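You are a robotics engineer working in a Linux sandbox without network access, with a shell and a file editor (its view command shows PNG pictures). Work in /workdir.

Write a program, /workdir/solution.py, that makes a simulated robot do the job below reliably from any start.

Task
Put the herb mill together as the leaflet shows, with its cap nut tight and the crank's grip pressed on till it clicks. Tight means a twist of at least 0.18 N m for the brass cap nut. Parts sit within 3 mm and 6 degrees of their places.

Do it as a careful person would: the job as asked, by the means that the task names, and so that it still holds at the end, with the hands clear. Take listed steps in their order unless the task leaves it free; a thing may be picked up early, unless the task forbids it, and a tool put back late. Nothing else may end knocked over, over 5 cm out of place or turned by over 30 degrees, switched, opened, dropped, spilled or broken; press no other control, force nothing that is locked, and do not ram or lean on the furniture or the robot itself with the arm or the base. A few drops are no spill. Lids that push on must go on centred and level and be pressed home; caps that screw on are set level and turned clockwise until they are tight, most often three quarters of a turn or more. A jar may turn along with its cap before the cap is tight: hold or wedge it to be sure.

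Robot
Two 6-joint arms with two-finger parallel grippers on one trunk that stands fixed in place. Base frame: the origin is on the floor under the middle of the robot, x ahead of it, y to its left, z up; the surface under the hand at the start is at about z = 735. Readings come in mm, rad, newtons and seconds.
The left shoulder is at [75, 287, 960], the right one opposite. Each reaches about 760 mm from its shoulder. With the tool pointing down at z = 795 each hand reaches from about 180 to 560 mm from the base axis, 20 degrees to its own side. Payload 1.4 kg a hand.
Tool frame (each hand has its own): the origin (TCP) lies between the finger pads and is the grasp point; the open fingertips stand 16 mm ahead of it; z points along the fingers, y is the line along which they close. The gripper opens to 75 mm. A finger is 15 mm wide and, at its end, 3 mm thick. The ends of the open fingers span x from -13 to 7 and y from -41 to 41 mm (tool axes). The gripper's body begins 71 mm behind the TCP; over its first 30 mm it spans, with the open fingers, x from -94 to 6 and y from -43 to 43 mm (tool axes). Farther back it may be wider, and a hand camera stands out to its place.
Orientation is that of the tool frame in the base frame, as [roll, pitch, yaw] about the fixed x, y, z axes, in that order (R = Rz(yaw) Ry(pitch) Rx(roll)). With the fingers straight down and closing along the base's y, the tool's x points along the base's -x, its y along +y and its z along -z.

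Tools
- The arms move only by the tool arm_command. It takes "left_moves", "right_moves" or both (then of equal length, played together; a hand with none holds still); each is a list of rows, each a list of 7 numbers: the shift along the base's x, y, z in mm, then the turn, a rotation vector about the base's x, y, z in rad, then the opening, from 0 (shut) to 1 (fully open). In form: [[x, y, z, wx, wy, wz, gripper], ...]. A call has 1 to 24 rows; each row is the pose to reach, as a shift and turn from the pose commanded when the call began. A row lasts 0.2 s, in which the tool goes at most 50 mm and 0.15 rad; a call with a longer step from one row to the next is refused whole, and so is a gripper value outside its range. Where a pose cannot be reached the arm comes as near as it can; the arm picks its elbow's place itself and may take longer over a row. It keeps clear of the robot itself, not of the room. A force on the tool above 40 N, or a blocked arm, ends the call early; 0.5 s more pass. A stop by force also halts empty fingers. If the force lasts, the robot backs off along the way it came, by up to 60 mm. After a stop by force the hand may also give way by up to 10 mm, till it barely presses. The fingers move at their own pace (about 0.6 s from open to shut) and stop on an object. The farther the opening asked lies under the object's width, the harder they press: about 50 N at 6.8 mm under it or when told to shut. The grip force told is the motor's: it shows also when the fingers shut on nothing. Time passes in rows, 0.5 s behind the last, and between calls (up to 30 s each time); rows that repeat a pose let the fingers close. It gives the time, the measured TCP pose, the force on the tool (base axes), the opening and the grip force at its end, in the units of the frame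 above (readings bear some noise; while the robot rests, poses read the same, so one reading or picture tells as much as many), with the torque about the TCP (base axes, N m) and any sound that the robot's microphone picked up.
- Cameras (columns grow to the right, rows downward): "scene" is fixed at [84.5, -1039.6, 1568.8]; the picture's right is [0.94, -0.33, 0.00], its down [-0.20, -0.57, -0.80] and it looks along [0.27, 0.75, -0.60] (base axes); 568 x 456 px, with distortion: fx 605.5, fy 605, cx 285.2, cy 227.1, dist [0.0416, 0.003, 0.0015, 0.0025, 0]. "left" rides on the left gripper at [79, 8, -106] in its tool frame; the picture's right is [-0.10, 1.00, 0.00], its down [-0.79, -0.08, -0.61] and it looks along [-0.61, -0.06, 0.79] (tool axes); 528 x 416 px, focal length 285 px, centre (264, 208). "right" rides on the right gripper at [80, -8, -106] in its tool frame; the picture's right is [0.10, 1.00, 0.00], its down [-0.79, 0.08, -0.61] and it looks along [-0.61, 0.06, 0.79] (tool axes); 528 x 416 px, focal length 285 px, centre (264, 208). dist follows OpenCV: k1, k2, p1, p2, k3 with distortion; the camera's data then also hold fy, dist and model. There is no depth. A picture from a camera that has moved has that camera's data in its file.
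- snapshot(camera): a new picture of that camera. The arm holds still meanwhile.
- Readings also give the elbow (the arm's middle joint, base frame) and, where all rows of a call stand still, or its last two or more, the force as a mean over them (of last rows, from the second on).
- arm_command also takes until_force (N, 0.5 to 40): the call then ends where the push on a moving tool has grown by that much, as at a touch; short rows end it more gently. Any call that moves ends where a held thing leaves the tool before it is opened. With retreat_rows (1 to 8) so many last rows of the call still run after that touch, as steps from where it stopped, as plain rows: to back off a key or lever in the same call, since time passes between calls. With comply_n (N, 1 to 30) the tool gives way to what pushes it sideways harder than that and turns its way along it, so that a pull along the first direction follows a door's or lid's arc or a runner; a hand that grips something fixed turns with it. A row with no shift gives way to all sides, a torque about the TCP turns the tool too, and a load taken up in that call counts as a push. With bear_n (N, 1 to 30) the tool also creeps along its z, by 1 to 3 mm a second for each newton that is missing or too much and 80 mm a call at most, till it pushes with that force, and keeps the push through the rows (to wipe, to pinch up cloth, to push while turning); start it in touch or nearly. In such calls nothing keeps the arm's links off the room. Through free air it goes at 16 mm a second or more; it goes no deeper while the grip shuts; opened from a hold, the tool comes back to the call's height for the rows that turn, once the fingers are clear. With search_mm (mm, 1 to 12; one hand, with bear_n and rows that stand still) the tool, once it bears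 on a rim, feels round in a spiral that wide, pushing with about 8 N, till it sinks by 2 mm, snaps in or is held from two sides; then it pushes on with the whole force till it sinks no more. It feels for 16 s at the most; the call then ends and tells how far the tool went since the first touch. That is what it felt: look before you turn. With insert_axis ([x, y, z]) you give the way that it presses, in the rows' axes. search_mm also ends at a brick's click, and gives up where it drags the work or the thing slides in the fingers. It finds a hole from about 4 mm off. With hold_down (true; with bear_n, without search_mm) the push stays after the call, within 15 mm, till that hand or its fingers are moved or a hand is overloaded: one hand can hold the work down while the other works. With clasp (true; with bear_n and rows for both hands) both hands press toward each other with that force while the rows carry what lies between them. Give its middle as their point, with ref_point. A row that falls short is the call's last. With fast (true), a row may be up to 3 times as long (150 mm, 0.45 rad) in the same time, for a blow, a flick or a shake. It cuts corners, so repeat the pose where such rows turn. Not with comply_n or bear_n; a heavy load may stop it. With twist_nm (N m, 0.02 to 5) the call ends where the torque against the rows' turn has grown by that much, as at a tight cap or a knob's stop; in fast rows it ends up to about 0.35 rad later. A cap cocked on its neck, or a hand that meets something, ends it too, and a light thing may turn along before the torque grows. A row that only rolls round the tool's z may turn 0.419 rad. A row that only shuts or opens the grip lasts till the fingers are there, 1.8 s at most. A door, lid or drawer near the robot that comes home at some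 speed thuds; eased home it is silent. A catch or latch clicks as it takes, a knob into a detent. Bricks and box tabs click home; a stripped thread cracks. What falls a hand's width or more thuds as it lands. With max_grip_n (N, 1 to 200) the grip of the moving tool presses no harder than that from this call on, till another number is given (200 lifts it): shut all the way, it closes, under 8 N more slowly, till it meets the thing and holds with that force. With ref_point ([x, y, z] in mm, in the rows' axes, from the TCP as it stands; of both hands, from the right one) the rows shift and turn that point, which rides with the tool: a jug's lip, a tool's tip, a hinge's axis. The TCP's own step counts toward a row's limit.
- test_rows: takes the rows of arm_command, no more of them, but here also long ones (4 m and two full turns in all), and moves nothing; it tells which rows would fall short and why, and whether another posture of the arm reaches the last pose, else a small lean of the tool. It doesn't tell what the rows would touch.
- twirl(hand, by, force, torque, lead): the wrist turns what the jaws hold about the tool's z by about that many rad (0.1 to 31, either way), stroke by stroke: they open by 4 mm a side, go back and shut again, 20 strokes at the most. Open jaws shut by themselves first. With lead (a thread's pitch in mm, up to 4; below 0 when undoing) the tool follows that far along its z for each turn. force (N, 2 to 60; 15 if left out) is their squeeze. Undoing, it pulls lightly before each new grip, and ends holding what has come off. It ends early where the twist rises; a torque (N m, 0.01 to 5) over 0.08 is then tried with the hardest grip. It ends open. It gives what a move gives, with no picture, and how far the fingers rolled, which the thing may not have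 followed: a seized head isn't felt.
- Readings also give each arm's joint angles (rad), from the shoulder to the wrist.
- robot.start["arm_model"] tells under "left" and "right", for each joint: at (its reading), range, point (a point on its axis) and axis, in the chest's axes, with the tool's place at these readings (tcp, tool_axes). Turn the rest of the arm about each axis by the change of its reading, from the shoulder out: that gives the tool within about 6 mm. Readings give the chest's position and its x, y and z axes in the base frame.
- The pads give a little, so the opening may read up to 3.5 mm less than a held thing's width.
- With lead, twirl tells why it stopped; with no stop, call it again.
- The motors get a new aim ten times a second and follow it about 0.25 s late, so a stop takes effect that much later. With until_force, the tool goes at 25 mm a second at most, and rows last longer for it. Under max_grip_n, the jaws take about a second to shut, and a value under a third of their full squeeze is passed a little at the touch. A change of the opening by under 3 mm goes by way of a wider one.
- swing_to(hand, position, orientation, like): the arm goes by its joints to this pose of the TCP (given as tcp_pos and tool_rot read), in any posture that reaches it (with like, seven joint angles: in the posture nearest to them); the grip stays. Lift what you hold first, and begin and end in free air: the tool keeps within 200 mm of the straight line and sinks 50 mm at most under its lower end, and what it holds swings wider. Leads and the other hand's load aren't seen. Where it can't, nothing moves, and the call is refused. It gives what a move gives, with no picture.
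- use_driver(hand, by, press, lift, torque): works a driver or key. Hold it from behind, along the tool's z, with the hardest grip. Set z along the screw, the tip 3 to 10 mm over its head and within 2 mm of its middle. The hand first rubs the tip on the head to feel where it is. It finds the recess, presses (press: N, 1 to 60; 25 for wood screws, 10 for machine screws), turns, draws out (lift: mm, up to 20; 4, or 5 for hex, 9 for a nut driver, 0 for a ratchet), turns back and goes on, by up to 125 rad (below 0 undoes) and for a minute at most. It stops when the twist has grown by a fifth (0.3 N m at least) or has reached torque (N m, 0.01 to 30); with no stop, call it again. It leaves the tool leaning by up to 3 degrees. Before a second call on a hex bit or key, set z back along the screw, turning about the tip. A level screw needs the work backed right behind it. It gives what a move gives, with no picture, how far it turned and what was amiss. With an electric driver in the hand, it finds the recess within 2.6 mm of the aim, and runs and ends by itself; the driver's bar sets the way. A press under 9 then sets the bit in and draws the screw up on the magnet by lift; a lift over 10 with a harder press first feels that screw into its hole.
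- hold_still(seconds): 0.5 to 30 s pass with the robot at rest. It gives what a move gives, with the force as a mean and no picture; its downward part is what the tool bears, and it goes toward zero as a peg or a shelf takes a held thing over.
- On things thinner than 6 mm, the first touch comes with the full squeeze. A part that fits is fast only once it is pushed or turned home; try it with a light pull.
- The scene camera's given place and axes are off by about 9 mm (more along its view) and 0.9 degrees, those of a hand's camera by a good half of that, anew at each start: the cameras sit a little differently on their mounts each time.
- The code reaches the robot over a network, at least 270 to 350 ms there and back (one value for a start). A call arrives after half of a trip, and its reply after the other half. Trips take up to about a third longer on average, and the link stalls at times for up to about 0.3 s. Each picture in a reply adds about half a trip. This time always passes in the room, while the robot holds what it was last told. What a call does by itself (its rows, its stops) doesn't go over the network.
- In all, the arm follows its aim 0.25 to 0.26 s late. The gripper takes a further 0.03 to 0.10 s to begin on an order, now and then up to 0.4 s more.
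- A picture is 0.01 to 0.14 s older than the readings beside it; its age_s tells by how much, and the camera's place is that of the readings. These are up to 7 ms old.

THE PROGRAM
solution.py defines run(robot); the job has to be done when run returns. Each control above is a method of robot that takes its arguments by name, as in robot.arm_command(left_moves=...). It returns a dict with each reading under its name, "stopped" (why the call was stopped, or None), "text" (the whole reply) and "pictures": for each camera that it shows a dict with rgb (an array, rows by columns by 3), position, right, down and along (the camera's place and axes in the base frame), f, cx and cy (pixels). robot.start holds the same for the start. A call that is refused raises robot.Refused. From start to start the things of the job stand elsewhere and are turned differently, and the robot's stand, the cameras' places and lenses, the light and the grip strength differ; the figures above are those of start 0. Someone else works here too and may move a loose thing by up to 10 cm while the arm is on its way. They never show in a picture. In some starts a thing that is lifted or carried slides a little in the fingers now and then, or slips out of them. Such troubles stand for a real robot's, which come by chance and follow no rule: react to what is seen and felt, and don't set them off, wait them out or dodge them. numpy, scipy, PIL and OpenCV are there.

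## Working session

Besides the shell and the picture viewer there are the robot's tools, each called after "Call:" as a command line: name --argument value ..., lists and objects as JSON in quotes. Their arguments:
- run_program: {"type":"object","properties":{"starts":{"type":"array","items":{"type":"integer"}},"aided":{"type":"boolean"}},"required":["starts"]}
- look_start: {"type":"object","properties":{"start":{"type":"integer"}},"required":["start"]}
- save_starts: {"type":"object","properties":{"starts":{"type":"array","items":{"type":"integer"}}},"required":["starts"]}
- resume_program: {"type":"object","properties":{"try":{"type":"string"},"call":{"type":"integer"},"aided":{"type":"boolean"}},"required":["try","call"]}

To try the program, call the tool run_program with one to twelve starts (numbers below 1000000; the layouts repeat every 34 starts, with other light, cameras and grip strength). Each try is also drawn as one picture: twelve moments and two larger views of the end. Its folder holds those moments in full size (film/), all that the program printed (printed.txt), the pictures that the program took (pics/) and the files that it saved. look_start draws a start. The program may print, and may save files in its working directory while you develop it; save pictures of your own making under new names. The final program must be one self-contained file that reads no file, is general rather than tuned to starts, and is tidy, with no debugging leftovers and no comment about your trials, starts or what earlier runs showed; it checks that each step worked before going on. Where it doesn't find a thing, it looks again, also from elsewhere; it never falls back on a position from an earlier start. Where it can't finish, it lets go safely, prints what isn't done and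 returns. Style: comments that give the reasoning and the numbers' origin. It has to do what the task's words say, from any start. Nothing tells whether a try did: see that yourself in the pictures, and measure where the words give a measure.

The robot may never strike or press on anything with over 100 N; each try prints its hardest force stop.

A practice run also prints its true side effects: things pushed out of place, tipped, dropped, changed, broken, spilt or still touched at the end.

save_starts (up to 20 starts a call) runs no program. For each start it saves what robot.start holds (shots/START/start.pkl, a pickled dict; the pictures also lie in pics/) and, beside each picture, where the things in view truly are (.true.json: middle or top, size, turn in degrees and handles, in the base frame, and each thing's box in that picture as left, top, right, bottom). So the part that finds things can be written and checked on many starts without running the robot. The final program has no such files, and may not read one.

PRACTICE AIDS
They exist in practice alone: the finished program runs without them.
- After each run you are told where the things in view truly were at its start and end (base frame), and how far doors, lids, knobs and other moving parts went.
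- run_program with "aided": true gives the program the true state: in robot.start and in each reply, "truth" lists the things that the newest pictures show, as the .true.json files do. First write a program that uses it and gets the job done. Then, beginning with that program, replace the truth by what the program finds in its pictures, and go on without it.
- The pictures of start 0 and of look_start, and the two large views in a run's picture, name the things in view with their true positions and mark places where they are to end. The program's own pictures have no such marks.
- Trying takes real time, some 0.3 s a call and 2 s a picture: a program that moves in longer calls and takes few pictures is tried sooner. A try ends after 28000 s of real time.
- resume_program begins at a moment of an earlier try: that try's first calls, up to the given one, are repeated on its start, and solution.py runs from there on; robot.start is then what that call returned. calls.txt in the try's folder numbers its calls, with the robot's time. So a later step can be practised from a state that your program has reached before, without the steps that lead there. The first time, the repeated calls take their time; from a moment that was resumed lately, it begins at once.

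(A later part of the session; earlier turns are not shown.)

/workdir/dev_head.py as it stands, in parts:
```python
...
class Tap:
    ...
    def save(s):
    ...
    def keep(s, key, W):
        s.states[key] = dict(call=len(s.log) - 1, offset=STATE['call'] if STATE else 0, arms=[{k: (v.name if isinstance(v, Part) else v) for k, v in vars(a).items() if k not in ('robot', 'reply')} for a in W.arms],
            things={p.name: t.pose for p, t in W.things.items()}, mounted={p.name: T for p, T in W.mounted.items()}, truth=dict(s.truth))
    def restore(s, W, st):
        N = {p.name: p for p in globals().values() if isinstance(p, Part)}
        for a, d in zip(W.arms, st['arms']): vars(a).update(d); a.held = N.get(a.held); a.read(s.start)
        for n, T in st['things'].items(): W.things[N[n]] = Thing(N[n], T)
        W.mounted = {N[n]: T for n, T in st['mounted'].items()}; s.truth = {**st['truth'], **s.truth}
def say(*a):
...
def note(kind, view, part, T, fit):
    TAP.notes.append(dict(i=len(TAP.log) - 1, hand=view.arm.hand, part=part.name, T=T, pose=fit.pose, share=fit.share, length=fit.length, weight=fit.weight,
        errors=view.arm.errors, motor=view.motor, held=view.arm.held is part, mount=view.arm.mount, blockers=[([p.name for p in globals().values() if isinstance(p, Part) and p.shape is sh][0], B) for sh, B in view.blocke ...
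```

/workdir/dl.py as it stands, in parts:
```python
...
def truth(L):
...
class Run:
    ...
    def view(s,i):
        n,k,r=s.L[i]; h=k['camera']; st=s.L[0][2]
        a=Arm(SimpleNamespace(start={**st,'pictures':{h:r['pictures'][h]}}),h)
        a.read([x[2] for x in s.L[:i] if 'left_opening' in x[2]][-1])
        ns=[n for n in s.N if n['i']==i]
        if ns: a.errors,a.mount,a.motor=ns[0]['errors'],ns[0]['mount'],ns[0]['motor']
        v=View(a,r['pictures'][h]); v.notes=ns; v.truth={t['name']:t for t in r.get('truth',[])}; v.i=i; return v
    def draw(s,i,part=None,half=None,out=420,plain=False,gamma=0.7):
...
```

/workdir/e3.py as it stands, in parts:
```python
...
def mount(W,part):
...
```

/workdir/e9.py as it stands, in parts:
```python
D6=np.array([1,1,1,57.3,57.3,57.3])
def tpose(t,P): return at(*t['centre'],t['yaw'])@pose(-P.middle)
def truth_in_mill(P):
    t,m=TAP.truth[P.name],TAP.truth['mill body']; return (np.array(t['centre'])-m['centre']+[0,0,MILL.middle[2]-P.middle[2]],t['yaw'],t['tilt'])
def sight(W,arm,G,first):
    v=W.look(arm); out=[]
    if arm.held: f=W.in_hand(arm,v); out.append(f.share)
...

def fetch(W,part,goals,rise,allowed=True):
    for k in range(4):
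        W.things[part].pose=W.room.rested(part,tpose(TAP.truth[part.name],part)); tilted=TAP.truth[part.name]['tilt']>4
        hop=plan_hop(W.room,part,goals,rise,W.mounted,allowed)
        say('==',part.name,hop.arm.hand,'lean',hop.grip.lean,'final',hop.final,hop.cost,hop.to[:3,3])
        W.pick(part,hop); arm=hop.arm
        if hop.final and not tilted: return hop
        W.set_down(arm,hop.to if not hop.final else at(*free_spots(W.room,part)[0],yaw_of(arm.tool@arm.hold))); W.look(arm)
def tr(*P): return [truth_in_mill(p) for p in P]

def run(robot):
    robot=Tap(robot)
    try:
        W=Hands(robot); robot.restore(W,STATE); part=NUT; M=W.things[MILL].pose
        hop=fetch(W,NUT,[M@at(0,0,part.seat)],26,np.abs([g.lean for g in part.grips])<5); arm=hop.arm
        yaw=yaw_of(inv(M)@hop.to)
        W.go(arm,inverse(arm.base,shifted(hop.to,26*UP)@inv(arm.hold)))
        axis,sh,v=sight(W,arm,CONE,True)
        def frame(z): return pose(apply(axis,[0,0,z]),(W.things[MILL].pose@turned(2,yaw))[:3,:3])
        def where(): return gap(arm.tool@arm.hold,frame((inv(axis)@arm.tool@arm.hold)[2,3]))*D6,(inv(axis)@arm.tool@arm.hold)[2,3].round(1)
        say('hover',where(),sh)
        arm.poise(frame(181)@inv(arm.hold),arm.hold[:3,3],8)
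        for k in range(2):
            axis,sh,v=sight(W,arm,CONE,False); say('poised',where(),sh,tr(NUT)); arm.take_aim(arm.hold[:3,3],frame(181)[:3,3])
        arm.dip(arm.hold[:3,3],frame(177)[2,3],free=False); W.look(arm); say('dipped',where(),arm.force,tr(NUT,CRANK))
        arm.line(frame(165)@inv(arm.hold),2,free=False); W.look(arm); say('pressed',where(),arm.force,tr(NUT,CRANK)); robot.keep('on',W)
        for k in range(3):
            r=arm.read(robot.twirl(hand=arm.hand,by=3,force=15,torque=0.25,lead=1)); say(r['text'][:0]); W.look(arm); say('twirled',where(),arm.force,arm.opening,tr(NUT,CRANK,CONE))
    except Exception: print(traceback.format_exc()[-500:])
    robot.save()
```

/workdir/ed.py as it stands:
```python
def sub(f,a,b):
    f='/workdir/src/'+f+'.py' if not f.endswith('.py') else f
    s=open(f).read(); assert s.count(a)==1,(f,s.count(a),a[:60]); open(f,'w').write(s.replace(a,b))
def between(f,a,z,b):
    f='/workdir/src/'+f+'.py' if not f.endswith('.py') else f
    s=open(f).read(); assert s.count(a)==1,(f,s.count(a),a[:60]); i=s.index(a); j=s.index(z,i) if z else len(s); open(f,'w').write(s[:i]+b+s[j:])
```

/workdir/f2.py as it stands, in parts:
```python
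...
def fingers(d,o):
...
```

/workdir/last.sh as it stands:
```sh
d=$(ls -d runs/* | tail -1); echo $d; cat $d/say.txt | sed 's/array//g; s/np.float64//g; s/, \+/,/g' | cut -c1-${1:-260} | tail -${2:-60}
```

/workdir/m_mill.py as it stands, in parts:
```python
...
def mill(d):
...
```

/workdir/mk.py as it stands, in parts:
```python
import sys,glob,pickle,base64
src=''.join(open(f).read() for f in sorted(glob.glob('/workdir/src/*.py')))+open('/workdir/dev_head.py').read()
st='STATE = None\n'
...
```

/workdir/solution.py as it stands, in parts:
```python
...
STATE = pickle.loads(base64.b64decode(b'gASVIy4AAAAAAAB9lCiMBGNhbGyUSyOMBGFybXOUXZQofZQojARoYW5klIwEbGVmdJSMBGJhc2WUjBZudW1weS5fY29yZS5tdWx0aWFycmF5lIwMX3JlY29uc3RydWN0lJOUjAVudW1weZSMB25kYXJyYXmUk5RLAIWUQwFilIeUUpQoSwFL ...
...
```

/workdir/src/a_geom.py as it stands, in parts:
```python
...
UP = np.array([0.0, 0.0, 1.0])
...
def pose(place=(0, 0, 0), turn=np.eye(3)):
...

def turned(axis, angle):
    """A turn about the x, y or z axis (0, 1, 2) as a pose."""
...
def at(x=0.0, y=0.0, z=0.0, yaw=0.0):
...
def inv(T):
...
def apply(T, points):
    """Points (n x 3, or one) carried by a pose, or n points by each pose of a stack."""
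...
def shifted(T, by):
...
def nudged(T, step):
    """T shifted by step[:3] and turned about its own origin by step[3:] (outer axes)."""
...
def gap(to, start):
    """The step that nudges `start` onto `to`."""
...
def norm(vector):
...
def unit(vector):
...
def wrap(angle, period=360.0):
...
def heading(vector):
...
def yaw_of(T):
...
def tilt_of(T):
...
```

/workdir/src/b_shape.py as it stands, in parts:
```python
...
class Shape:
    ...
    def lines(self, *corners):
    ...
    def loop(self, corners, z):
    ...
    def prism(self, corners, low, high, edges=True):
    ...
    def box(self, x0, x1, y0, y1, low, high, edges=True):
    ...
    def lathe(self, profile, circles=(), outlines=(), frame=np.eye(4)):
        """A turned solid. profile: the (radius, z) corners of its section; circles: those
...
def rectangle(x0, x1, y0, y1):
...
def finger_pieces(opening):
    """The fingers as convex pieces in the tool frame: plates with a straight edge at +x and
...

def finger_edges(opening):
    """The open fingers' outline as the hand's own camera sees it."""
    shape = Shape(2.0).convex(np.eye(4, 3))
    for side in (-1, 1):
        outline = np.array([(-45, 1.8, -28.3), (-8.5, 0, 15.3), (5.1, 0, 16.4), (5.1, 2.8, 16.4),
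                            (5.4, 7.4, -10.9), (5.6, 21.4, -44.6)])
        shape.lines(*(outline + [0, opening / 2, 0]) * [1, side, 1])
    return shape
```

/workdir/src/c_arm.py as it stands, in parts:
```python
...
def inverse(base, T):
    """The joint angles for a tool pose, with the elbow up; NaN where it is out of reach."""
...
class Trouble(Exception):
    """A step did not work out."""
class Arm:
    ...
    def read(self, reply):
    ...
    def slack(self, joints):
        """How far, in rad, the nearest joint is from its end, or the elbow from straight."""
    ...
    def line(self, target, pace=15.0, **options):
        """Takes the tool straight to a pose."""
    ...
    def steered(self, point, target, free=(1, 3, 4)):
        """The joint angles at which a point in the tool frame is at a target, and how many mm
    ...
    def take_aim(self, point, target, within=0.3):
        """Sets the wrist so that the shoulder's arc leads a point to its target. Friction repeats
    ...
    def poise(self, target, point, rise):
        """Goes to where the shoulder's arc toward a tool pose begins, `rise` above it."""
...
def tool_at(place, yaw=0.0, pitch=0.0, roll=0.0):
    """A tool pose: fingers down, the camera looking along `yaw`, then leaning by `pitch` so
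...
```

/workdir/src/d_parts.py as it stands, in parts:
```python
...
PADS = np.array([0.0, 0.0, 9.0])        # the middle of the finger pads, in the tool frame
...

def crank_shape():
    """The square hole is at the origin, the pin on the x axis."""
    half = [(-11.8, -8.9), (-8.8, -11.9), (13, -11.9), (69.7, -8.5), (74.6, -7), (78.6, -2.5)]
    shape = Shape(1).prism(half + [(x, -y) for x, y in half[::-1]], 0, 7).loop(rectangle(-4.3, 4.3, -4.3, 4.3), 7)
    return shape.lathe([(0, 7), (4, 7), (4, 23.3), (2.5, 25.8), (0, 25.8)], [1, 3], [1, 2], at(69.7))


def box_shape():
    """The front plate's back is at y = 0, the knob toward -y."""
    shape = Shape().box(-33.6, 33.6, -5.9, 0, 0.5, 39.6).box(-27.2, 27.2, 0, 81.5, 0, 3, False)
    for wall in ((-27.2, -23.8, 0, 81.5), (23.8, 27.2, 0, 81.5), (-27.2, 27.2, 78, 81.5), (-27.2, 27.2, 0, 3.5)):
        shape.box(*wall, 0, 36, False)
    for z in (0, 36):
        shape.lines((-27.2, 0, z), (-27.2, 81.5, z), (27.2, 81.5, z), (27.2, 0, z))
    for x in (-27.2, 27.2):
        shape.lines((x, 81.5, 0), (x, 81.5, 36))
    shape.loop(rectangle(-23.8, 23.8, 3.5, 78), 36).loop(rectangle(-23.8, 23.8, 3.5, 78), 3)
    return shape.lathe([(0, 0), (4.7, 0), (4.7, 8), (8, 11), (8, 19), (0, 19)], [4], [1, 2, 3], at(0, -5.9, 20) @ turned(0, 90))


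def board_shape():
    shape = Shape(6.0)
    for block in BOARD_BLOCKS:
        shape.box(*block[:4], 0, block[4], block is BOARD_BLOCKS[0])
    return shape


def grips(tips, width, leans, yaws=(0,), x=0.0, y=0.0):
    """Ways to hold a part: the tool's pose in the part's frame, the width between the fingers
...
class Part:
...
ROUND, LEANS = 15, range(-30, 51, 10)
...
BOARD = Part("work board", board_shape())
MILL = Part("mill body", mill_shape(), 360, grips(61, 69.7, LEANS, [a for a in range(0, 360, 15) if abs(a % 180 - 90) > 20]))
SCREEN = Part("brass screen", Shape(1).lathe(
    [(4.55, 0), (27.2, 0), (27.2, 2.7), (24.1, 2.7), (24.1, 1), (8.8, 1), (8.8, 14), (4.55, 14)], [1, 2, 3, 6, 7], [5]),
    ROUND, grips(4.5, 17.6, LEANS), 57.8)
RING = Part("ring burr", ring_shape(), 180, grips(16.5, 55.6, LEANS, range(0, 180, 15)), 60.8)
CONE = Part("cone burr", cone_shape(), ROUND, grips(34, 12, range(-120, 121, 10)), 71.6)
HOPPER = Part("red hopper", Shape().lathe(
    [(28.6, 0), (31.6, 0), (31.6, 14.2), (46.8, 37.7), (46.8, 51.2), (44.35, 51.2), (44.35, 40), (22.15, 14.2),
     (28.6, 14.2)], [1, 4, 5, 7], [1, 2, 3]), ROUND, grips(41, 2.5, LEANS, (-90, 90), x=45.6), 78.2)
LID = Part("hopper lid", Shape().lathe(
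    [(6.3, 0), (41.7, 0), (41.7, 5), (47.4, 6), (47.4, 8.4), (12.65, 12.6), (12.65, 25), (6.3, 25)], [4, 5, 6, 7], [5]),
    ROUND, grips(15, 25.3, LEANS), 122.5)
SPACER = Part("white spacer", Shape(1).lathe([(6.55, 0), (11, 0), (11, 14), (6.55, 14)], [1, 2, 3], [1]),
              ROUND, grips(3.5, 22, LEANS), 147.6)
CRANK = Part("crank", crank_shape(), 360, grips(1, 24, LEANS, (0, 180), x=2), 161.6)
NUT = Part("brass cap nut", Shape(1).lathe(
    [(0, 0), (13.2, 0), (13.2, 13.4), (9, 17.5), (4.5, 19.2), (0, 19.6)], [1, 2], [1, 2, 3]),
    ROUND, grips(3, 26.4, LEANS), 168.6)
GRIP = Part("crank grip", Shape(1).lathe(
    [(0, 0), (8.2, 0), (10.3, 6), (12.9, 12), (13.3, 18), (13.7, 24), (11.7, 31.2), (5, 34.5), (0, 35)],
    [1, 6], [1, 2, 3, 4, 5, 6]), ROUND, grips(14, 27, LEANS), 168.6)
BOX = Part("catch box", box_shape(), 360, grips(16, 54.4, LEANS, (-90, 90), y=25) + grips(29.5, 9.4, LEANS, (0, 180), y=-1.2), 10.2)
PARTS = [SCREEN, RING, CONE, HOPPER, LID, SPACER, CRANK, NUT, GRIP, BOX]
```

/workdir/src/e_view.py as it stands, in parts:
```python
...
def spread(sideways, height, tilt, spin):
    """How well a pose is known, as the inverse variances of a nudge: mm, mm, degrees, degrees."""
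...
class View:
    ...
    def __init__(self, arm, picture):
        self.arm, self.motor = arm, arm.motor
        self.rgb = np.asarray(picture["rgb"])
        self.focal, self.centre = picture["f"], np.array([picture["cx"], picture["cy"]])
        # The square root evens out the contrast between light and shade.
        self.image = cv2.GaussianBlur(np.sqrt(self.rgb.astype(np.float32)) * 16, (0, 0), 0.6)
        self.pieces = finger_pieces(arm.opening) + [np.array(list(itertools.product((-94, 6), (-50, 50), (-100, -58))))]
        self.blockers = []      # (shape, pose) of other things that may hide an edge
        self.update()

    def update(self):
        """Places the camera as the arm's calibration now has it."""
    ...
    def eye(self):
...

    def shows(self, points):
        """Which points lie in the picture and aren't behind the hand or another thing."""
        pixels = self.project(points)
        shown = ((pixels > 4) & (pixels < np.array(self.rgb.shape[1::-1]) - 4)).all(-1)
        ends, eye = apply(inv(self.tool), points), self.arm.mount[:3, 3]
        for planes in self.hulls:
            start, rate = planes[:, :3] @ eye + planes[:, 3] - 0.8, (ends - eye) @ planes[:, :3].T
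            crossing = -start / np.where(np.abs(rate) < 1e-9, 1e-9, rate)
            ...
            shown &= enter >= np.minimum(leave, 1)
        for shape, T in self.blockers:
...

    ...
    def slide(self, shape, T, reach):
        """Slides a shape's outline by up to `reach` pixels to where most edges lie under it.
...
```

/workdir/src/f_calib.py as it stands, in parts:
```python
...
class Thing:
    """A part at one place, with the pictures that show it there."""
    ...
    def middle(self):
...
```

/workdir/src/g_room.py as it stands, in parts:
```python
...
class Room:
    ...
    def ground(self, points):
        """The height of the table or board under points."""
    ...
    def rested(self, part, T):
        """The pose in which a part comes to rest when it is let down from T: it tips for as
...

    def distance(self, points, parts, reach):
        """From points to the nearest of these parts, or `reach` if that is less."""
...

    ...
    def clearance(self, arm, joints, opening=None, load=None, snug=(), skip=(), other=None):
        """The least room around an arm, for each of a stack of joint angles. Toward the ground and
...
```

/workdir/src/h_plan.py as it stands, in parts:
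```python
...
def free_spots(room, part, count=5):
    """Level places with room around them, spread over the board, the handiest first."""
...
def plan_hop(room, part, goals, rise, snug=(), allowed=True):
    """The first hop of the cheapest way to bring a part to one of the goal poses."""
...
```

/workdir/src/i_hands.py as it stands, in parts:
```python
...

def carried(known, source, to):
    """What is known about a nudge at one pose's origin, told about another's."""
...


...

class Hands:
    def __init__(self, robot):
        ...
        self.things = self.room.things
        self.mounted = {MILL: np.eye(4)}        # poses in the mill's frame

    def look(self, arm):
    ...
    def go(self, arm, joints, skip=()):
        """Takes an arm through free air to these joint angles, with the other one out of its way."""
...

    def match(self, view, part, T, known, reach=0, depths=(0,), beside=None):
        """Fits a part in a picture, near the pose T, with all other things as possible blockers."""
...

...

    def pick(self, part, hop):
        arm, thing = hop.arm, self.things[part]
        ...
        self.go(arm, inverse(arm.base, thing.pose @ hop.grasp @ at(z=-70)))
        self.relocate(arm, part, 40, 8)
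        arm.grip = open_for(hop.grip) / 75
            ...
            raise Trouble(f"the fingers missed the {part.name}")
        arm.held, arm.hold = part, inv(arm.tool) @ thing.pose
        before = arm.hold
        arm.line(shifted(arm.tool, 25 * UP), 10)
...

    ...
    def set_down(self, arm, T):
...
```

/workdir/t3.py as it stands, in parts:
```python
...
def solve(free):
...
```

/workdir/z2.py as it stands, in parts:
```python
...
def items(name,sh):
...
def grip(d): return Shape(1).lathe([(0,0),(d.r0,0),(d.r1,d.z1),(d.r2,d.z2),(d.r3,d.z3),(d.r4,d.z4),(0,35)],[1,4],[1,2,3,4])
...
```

View /workdir/v/a.png

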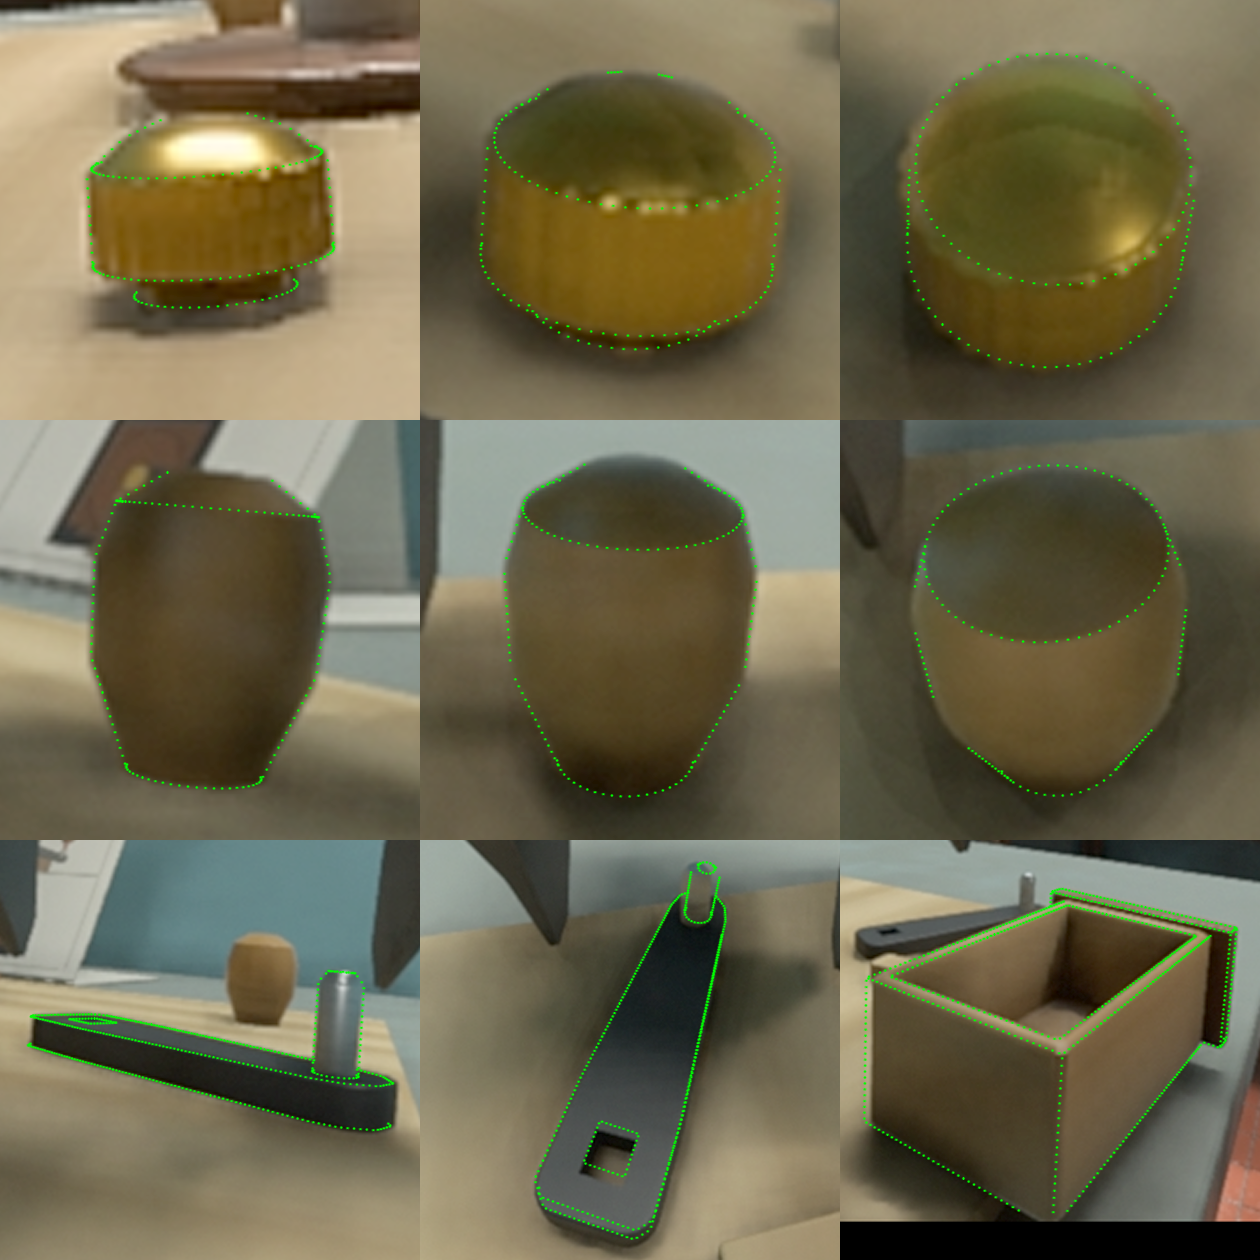

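```bash
cd /workdir; export OPENBLAS_NUM_THREADS=1; python3 - <<'E'
from ed import *
between('d_parts','def crank_shape','def board_shape','''def crank_shape():
    """The square hole is at the origin, the pin on the x axis."""
    half = [(-12, -9.5), (-9.5, -11.9), (12, -11.9), (PIN, -8.4), (PIN + 5, -7), (PIN + 8.4, -2.6)]
    shape = Shape(1).prism(half + [(x, -y) for x, y in half[::-1]], 0, 7).loop(rectangle(-4.3, 4.3, -4.3, 4.3), 7)
    return shape.lathe([(0, 7), (4, 7), (4, 23.4), (2.3, 25.4), (0, 25.4)], [1, 3], [1, 2], at(PIN))


def box_shape():
    """The front plate's back is at y = 0, the knob toward -y."""
    shape = Shape().box(-33.7, 33.7, -6.1, 0, 0.6, 38.8).box(-27.4, 27.4, 0, 82.2, 0, 3, False)
    for wall in ((-27.4, -23.9, 0, 82.2), (23.9, 27.4, 0, 82.2), (-27.4, 27.4, 78.7, 82.2), (-27.4, 27.4, 0, 3.5)):
        shape.box(*wall, 0, 36.1, False)
    for z in (0, 36.1):
        shape.lines((-27.4, 0, z), (-27.4, 82.2, z), (27.4, 82.2, z), (27.4, 0, z))
    for x in (-27.4, 27.4):
        shape.lines((x, 82.2, 0), (x, 82.2, 36.1))
    shape.loop(rectangle(-23.9, 23.9, 3.5, 78.7), 36.1).loop(rectangle(-23.9, 23.9, 3.5, 78.7), 3)
    return shape.lathe([(0, 0), (4.7, 0), (4.7, 8), (8, 11), (8, 19), (0, 19)], [4], [1, 2, 3], at(0, -6.1, 20) @ turned(0, 90))


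''')
sub('d_parts','PADS = ','PIN = 70.0      # from the crank\'s hole to its pin\nPADS = ')
between('d_parts','NUT = Part','PARTS = [','''NUT = Part("brass cap nut", Shape(1).lathe(
    [(0, 0), (8.9, 0), (8.9, 3.6), (13.2, 3.6), (13.2, 13.5), (12.6, 14), (9, 16.9), (4.5, 18.8), (0, 19.6)], [1, 3, 5], [3, 5, 6]),
    ROUND, grips(3.5, 26.4, LEANS), 168.6)
GRIP = Part("crank grip", Shape(1).lathe(
    [(0, 0), (8.1, 0), (13.3, 13), (13.8, 24.5), (11.7, 31.3), (5.7, 35.2), (0, 35.2)], [1, 4], [1, 2, 3, 4]),
    ROUND, grips(13, 27, LEANS), 168.6)
BOX = Part("catch box", box_shape(), 360, grips(16, 54.8, LEANS, (-90, 90), y=25) + grips(29.5, 9.6, LEANS, (0, 180), y=-1.3), 10.2)
''')
sub('d_parts','grips(61, 69.7, LEANS, [a for a in range(0, 360, 15) if abs(a % 180 - 90) > 20]))','grips(69, 8.2, LEANS, range(0, 360, 15)))')
sub('e_view','''        self.pieces = finger_pieces(arm.opening) + [np.array(list(itertools.product((-94, 6), (-50, 50), (-100, -58))))]
''','''        self.pieces = hand_pieces(arm.opening)
''')
sub('b_shape','def finger_edges','''def hand_pieces(opening):
    return finger_pieces(opening) + [np.array(list(itertools.product((-94, 6), (-50, 50), (-100, -58))), float)]


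def finger_edges''')
sub('g_room','    def distance(self','''    def is_flat(self, part, T):
        """Is the ground level under a part and 4 mm around it?"""
        skin = apply(T, part.skin)[:, None] + 4 * turned(2, [0, 90, 180, 270])[:, :3, 0]
        return np.ptp(self.ground(skin)) < 1

    def distance(self''')
between('i_hands','def carried','class Hands','''def lever(source, to):
    """Turns a nudge about one pose's origin into the same nudge about another's."""
    out = np.eye(6)
    out[:3, 3:] = np.cross(to[:3, 3] - source[:3, 3], np.eye(3))
    return out


def hold_known(arm, doubt=1.0):
    """A held part can slide along the pads and swivel about the line between them, but not otherwise."""
    axes = np.kron(np.eye(2), arm.tool[:3, :3].T) @ lever(arm.tool @ arm.hold, arm.tool @ pose(PADS))
    return axes.T @ np.diag(np.r_[1.5 * doubt, 0.5, 1.5 * doubt, np.radians([1.5, 3 * doubt, 2])] ** -2.0) @ axes


''')
between('i_hands','    def match(self','    def pick(self','''    def match(self, view, part, T, known, reach=0, depths=(0,), beside=None, expected=None):
        """Fits a part in a picture, near the pose T, with all other things as possible blockers."""
        view.blockers = [(other.shape, thing.pose) for other, thing in self.things.items()
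                         if other not in (part, BOARD) and (beside is None or other in beside)]
        starts = [T]
        if reach:
            sight = unit(apply(T, part.middle) - view.eye)
            slides = sorted((view.slide(part.shape, shifted(T, sight * far), reach) for far in depths), key=lambda found: -found[0])
            starts = [start for _, start in slides[:2]]
        fit = max((view.fit(part.shape, start, known, (4, 3, 3, 2, 2, 1.5, 1.5), T if expected is None else expected)
                   for start in starts), key=lambda fit: fit.share)
        note("match", view, part, T, fit)
        return fit

    def relocate(self, arm, part, reach, doubt):
        """Measures a loose part anew, from where the hand is. Its height is known best from
        the ground it lies on, and so is its tilt where that ground is flat."""
        thing, view = self.things[part], self.look(arm)
        flat = self.room.is_flat(part, thing.pose)
        expected = self.room.rested(part, thing.pose) if flat else pose(thing.pose[:3, 3] * [1, 1, 0] + thing.guess[2, 3] * UP, thing.guess[:3, :3])
        known = spread(max(doubt, 4), 2.5, 0.7 if flat else 6, 8 if len(part.spins) < 24 or tilt_of(expected) > 60 else 0.5)
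        fit = self.match(view, part, thing.pose, known, reach, np.linspace(-doubt, doubt, 5), expected=expected)
        if fit.share < 0.45:
            raise Trouble(f"the {part.name} is not where it was")
        thing.pose = fit.pose

    def in_hand(self, arm, view, doubt=1.0):
        """Measures how the part sits between the fingers."""
        part = arm.held
        fit = self.match(view, part, view.tool @ arm.hold, hold_known(arm, doubt), 10, beside=())
        if fit.share > 0.5:
            arm.hold = inv(view.tool) @ fit.pose
        self.things[part].pose = view.tool @ arm.hold
        return fit

''')
sub('i_hands','''        arm.held, arm.hold = part, inv(arm.tool) @ thing.pose
''','''        # The fingers bring the part to their middle.
        hold = inv(arm.tool) @ thing.pose
        arm.held, arm.hold = part, shifted(hold, -apply(hold @ hop.grasp, PADS) * [0, 1, 0])
''')
sub('i_hands','self.relocate(arm, part, 40, 8)','self.relocate(arm, part, 40, 12)')
E
cat > src/j_stack.py <<'E'
# ---------------------------------------------------------------------------
# The stack on the mill. One camera can't tell a part that is higher from one that is nearer,
# so the idle hand watches from the side.
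# ---------------------------------------------------------------------------

def step(parent, play, tilt, start, gate, hover, offset=(0, 0)):
    """parent: what guides a part; play and tilt: how loosely (mm, degrees). Heights of the part's
    underside in the mill: where it hovers, where the aim is taken and where it meets its guide."""
    return SimpleNamespace(parent=parent, play=play, tilt=tilt, start=start, gate=gate, hover=hover, offset=offset)


STEPS = {SCREEN: step(MILL, 0.3, 0.5, 89, 83.6, 98), RING: step(MILL, 0.3, 0.5, 79, 73.6, 95),
         CONE: step(MILL, 0.4, 1.0, 89, 83.6, 102), HOPPER: step(RING, 0.5, 0.7, 97, 91.2, 195),
         LID: step(CONE, 0.25, 1.0, 187, 168.6, 196), SPACER: step(CONE, 0.35, 1.5, 187, 168.6, 196),
         CRANK: step(CONE, 1.0, 8.0, 187, 168.6, 196), NUT: step(CONE, 0.5, 2.0, 188, 182.6, 197),
         GRIP: step(CRANK, 0.5, 2.0, 193, 187, 202, (PIN, 0)), BOX: step(MILL, 0.8, 1.0, 0, 0, 0, (0, -49.6))}


class Stack(Hands):
    def place_of(self, part, yaw=None, height=None):
        """Where a part sits on its guide, or is on its way there; `yaw` counts from the guide's."""
        guide = self.things[STEPS[part].parent].pose
        yaw = yaw_of(inv(guide) @ self.things[part].pose) if yaw is None else yaw
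        return guide @ at(*STEPS[part].offset, (part.seat if height is None else height) - STEPS[part].parent.seat, yaw)

    def miss_of(self, part):
        """How a part lies against its place, in the place's axes (mm, degrees)."""
        return gap(inv(self.place_of(part)) @ self.things[part].pose, np.eye(4)) * np.r_[1, 1, 1, np.degrees([1, 1, 1])]

    def move_stack(self, T):
        by = gap(T @ inv(self.things[MILL].pose), np.eye(4))
        for part in self.mounted:
            self.things[part].pose = nudged(np.eye(4), by) @ self.things[part].pose

    def measure(self, arms, unsure=None):
        """Refines the poses of the mill, the parts on it and the part in the first arm's hand from a
        picture of each arm, by least squares. The second camera's own place is left open; the
        `unsure` part may sit wrongly. Gives the share of each part's outline that was seen to fit."""
        worker, held = arms[0], arms[0].held
        parts = list(self.mounted) + [held] * bool(held)
        terms, shares = [], {}

        def add(weight, offset, pull=np.zeros(6), robust=False, **blocks):
            rows = np.zeros((6, 6 * len(parts) + 6))
            for index, block in blocks.values():
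                rows[:, 6 * index:6 * index + 6] += block
            terms.append((rows, weight, weight @ offset - pull, offset, robust))

        sightings = []
        for arm in arms:
            view = self.look(arm)
            if held:
                self.things[held].pose = worker.tool @ worker.hold
            other = self.arms[arm is self.arms[0]]
            fit = self.match(view, MILL, self.things[MILL].pose, spread(4, 4, 1.5, 2), 18)
            if fit.share > 0.62 and fit.length > 200:
                if arm is worker:
                    self.move_stack(fit.pose)
                else:
                    by = self.things[MILL].pose @ inv(fit.pose)
                    view.camera, view.tool = by @ view.camera, by @ view.tool
            view.add_hand(other)
            for part in parts:
                loose = part is unsure or part is held
                known = spread(2.5, 2.5, 3, 3) if loose else spread(1.2, 1.0, 1 + STEPS[part].tilt if part is not MILL else 0.5, 2)
                fit = self.match(view, part, self.things[part].pose, known, 8 if loose else 4)
                if fit.length > (200 if part is MILL else 50):
                    shares[part] = max(shares.get(part, 0), fit.share)
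                    sightings += [(part, fit, arm is not worker)] * (fit.share > 0.55)

        for part, fit, aside in sightings:
            T = self.things[part].pose
            add(fit.weight * min(1, (fit.share - 0.45) / 0.3), gap(T, fit.pose), fit.pull, True, own=(parts.index(part), np.eye(6)),
                camera=(len(parts), aside * lever(self.things[MILL].pose, T)))
        add(spread(3, 3, 1, 1), np.zeros(6), own=(len(parts), np.eye(6)))
        for k, part in enumerate(parts):
            T = self.things[part].pose
            if part is MILL or part is held:
                add(hold_known(worker) if part is held else spread(3, 3, 1, 1), np.zeros(6), own=(k, np.eye(6)))
            else:
                how = STEPS[part]
                known = spread(5, 8, 10, 5) if part is unsure else spread(how.play, 0.3 + how.tilt / 4, how.tilt, 5)
                add(known, gap(T, self.place_of(part)), own=(k, np.eye(6)),
                    guide=(parts.index(how.parent), -lever(self.things[how.parent].pose, T)))
        change = np.zeros(6 * len(parts) + 6)
        for count in range(4):
            trust = [1 / (1 + (count > 0) * robust * (rows @ change + offset) @ weight @ (rows @ change + offset) / 12)
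                     for rows, weight, _, offset, robust in terms]
            change = -np.linalg.solve(sum(t * rows.T @ weight @ rows for t, (rows, weight, *_) in zip(trust, terms)),
                                      sum(t * rows.T @ pull for t, (rows, _, pull, *_) in zip(trust, terms)))
        for part, own in zip(parts, change.reshape(-1, 6)):
            self.things[part].pose = nudged(self.things[part].pose, own)
        if held:
            worker.hold = nudged(np.eye(4), gap(inv(worker.tool) @ self.things[held].pose, np.eye(4)))
        return shares

    def watch(self, worker, target, postures):
        """Brings the idle hand to where it sees a point from the side, clear of the working
        arm in these postures. Gives the arms whose cameras are of use."""
        arm = self.arms[worker is self.arms[0]]
        turn, dip, far = np.array(list(itertools.product(range(-75, 76, 15), (15, 25, 35, 45), (210, 240, 270, 310, 360)))).T
        yaw = heading(target - arm.base) + turn
        tools = tool_at([0, 0, 0], yaw, 60 - dip)
        sight = (turned(2, yaw) @ turned(1, dip))[:, :3, 0]
        joints = inverse(arm.base, shifted(tools, target - far[:, None] * sight - apply(tools, arm.mount[:3, 3])))
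        square_on = np.abs(np.cos(np.radians(yaw - heading(worker.tool[:3, :3] @ worker.mount[:3, 2]))))
        cost = np.where(arm.slack(joints) > 0.12, far / 60 + np.abs(dip - 25) / 15 + 5 * square_on ** 2, np.inf)
        arm.grip = 1.0
        for k in np.argsort(cost)[:np.isfinite(cost).sum()]:
            if min(self.room.clearance(arm, joints[k], 75, other=posture) for posture in postures) > 18:
                try:
                    self.go(arm, joints[k])
                    return [worker, arm]
                except Trouble:
                    if arm.adrift:
                        raise
        return [worker]

    def approach(self, arm, yaw):
        """Brings the held part over its guide and lowers it past the guide's tip."""
        part, how = arm.held, STEPS[arm.held]

        def tool(height):
            return self.place_of(part, yaw, height) @ inv(arm.hold)
        self.go(arm, inverse(arm.base, tool(how.hover)))
        arms = self.watch(arm, self.place_of(part, yaw, how.gate + 10)[:3, 3], [arm.joints, inverse(arm.base, tool(part.seat))])
        self.measure(arms)
        if how.hover - how.start > 25:
            arm.line(tool(how.start + 12), 8)
            self.measure(arms)
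        return arms, tool

    def thread(self, arms, tool):
        arm = arms[0]
        part, how = arm.held, STEPS[arm.held]
        arm.poise(tool(how.gate), arm.hold[:3, 3], how.start - how.gate + 1)
        for _ in range(4):
            shares = self.measure(arms)
            point, target = arm.hold[:3, 3], (tool(how.gate) @ arm.hold)[:3, 3]
            joints, rates = arm.steered(point, target)
            say("aim", self.miss_of(part), (joints - arm.joints)[3:5] * rates[3:5], {p.name[-6:]: int(100 * s) for p, s in shares.items()}, true_miss(part))
            if norm((joints - arm.joints)[3:5] * rates[3:5]) < 0.55:
                break
            if self.miss_of(part)[2] + part.seat < how.start - 3:
                arm.dip(point, (tool(how.start + 1) @ arm.hold)[2, 3])
            arm.take_aim(point, target)
        arm.dip(point, (tool(how.gate - 5) @ arm.hold)[2, 3], free=False)


E
python3 - <<'E'
from ed import *
sub('e_view','    def shows(self','''    def add_hand(self, arm):
        """The other hand hides things too."""
        self.hulls = self.hulls + [ConvexHull(apply(inv(self.tool) @ arm.tool, piece)).equations for piece in hand_pieces(arm.opening)]

    def shows(self''')
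sub('i_hands','''        self.mounted = {MILL: np.eye(4)}        # poses in the mill's frame''','''        self.mounted = [MILL]''')
sub('dev_head.py',"mounted={p.name: T for p, T in W.mounted.items()}","mounted=[p.name for p in W.mounted]")
sub('dev_head.py',"W.mounted = {N[n]: T for n, T in st['mounted'].items()}","W.mounted = [N[n] for n in st['mounted']]")
sub('dev_head.py',"errors=view.arm.errors,","camera=view.camera, tool=view.tool, errors=view.arm.errors,")
sub('dl.py',"v.notes=ns;","v.notes=ns; (vars(v).update(camera=ns[-1]['camera'],tool=ns[-1]['tool']) if ns and 'camera' in ns[-1] else 0);")
open('dev_head.py','a').write('''D6=np.array([1,1,1,57.3,57.3,57.3])
def tpose(t,P): return at(*t['centre'],t['yaw'])@pose(-P.middle)
def true_miss(P):
    if not TAP.truth: return ''
    t,m=TAP.truth[P.name],TAP.truth['mill body']; return 'TRUE',apply(turned(2,-m['yaw']),np.array(t['centre'])-m['centre'])+[0,0,MILL.middle[2]-P.middle[2]-P.seat],wrap(t['yaw']-m['yaw']),t['tilt']
''')
open('e_head.py','w').write('''
def fetch(W,part,goals,rise,allowed=True):
    for k in range(4):
        W.things[part]=Thing(part,W.room.rested(part,tpose(TAP.truth[part.name],part))); tilted=TAP.truth[part.name]['tilt']>4
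        hop=plan_hop(W.room,part,goals,rise,W.mounted,allowed)
        say('==',part.name,hop.arm.hand,'lean',hop.grip.lean,'final',hop.final,hop.cost,hop.to[:3,3])
        W.pick(part,hop); arm=hop.arm
        if hop.final and not tilted: return hop
        W.set_down(arm,hop.to if not hop.final else at(*free_spots(W.room,part)[0],yaw_of(arm.tool@arm.hold))); W.look(arm)
def tr(*P): return [true_miss(p)[1:] for p in P]
''')
open('e9.py','w').write(open('e_head.py').read()+'''
def run(robot):
    robot=Tap(robot)
    try:
        W=Stack(robot); robot.restore(W,STATE); part=NUT
        W.things[CRANK].pose=W.place_of(CRANK)@at(11)@turned(1,15)@at(-11)
        hop=fetch(W,NUT,[W.place_of(NUT,0)],28,np.abs([g.lean for g in part.grips])<5); arm=hop.arm
        yaw=yaw_of(inv(W.things[CONE].pose)@hop.to); robot.keep('held',W)
        arms,tool=W.approach(arm,yaw); W.thread(arms,tool); W.measure(arms); say('dipped',W.miss_of(NUT),arm.force,tr(NUT,CRANK))
        arm.line(tool(165),2,free=False); W.measure(arms); say('pressed',W.miss_of(NUT),W.miss_of(CRANK),arm.force,tr(NUT,CRANK)); robot.keep('on',W)
    except Exception: print(traceback.format_exc()[-500:])
    robot.save()
''')
E
python3 mk.py e9.py 'runs/021_start14' end
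```

```text
runs/021_start14 call 308
```

Call:
resume_program --try "021_start14" --call 308 --aided true

```text
start 14: the program ran to its end; ended at 773 s after 47 calls; force stops 0; side effects: mill nut is still touched; picture: runs/025_start14/film.png
truly, at the start (base frame, mm): mill body middle [409.0, 32.0, 786.0], turned 0.0 degrees; brass screen middle [372.0, 223.0, 751.0], turned -30.0 degrees; ring burr middle [477.0, 387.0, 759.0], turned 2.0 degrees; cone burr middle [350.0, 357.0, 799.0], turned 52.0 degrees; red hopper middle [596.0, 46.0, 769.0], turned 156.0 degrees; hopper lid middle [575.0, -273.0, 756.0], turned -153.0 degrees; white spacer middle [514.0, 187.0, 751.0], turned -157.0 degrees; crank middle [461.0, -266.0, 757.0], turned -75.0 degrees; catch box middle [628.0, -112.0, 761.0], turned 178.0 degrees; brass cap nut middle [300.0, -248.0, 747.0], turned 176.0 degrees; crank grip middle [346.0, -234.0, 762.0], turned -178.0 degrees; mill work board middle [461.0, 16.0, 745.0], turned -90.0 degrees
truly, at the end (base frame, mm): mill body middle [409.0, 32.0, 786.0], turned 0.0 degrees; ring burr middle [409.0, 32.0, 820.0], turned 0.0 degrees; cone burr middle [410.0, 32.0, 872.0], turned 45.0 degrees; red hopper middle [409.0, 32.0, 848.0], turned 79.0 degrees; hopper lid middle [410.0, 32.0, 879.0], turned -56.0 degrees; white spacer middle [409.0, 32.0, 899.0], turned -90.0 degrees; crank middle [435.0, 7.0, 913.0], turned -45.0 degrees; catch box middle [629.0, -112.0, 761.0], turned 179.0 degrees; brass cap nut middle [409.0, 30.0, 952.0], turned 136.0 degrees; crank grip middle [352.0, -234.0, 762.0], turned -179.0 degrees; mill work board middle [461.0, 16.0, 745.0], turned -90.0 degrees
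truly, parts that move: door lever turns from 0 (shut) to 40 (open) degrees: -0 at the start, -0 to -0 on the way, -0 at the end
arms,tool=W.approach(arm,yaw); W.thread(arms,tool); W.measure(arms); say('dipped',W.miss_of(NUT),arm.force,tr(NUT,CRANK))
              ~~~~~~~~~~^^^^^^^^^
  File "solution.py", line 1346, in approach
    self.measure(arms)
    ~~~~~~~~~~~~^^^^^^
  File "solution.py", line 1288, in measure
    sightings += [(part, fit, arm is not worker)] * (fit.share > 0.55)
                 ~~~~~~~~~~~~~~~~~~~~~~~~~~~~~~~~~^~~~~~~~~~~~~~~~~~~~
TypeError: can't multiply sequence by non-int of type 'numpy.bool'
```

```bash
cd /workdir; sh last.sh 330
```

```text
runs/025_start14
[0] == brass cap nut right lean 0 final False 9.69 [ 335.6 -114.   744. ]
[18] before closing [-2.   0.2 -2.1 -6.7 -5.7  1.4]
[19] closed 23.70 26.40 58.40
[21] in hand 0.5622595 [-2.1 -1.3 -3.5  3.6  2.8  0.4]
[26] set down [  0.7   0.2 -11.2   0.   -0.2   0.1] [-1.9 -2.5 12.2]
[29] == brass cap nut left lean 0 final True 1.10 [408.2  37.5 908.8]
[40] before closing [-0.6  0.4  0.3 -0.1 -2.  -0.1]
[41] closed 25.70 26.40 58.20
[43] in hand 0.9423077 [-0.4 -0.2  0.4  0.5 -0.1 -0. ]
```

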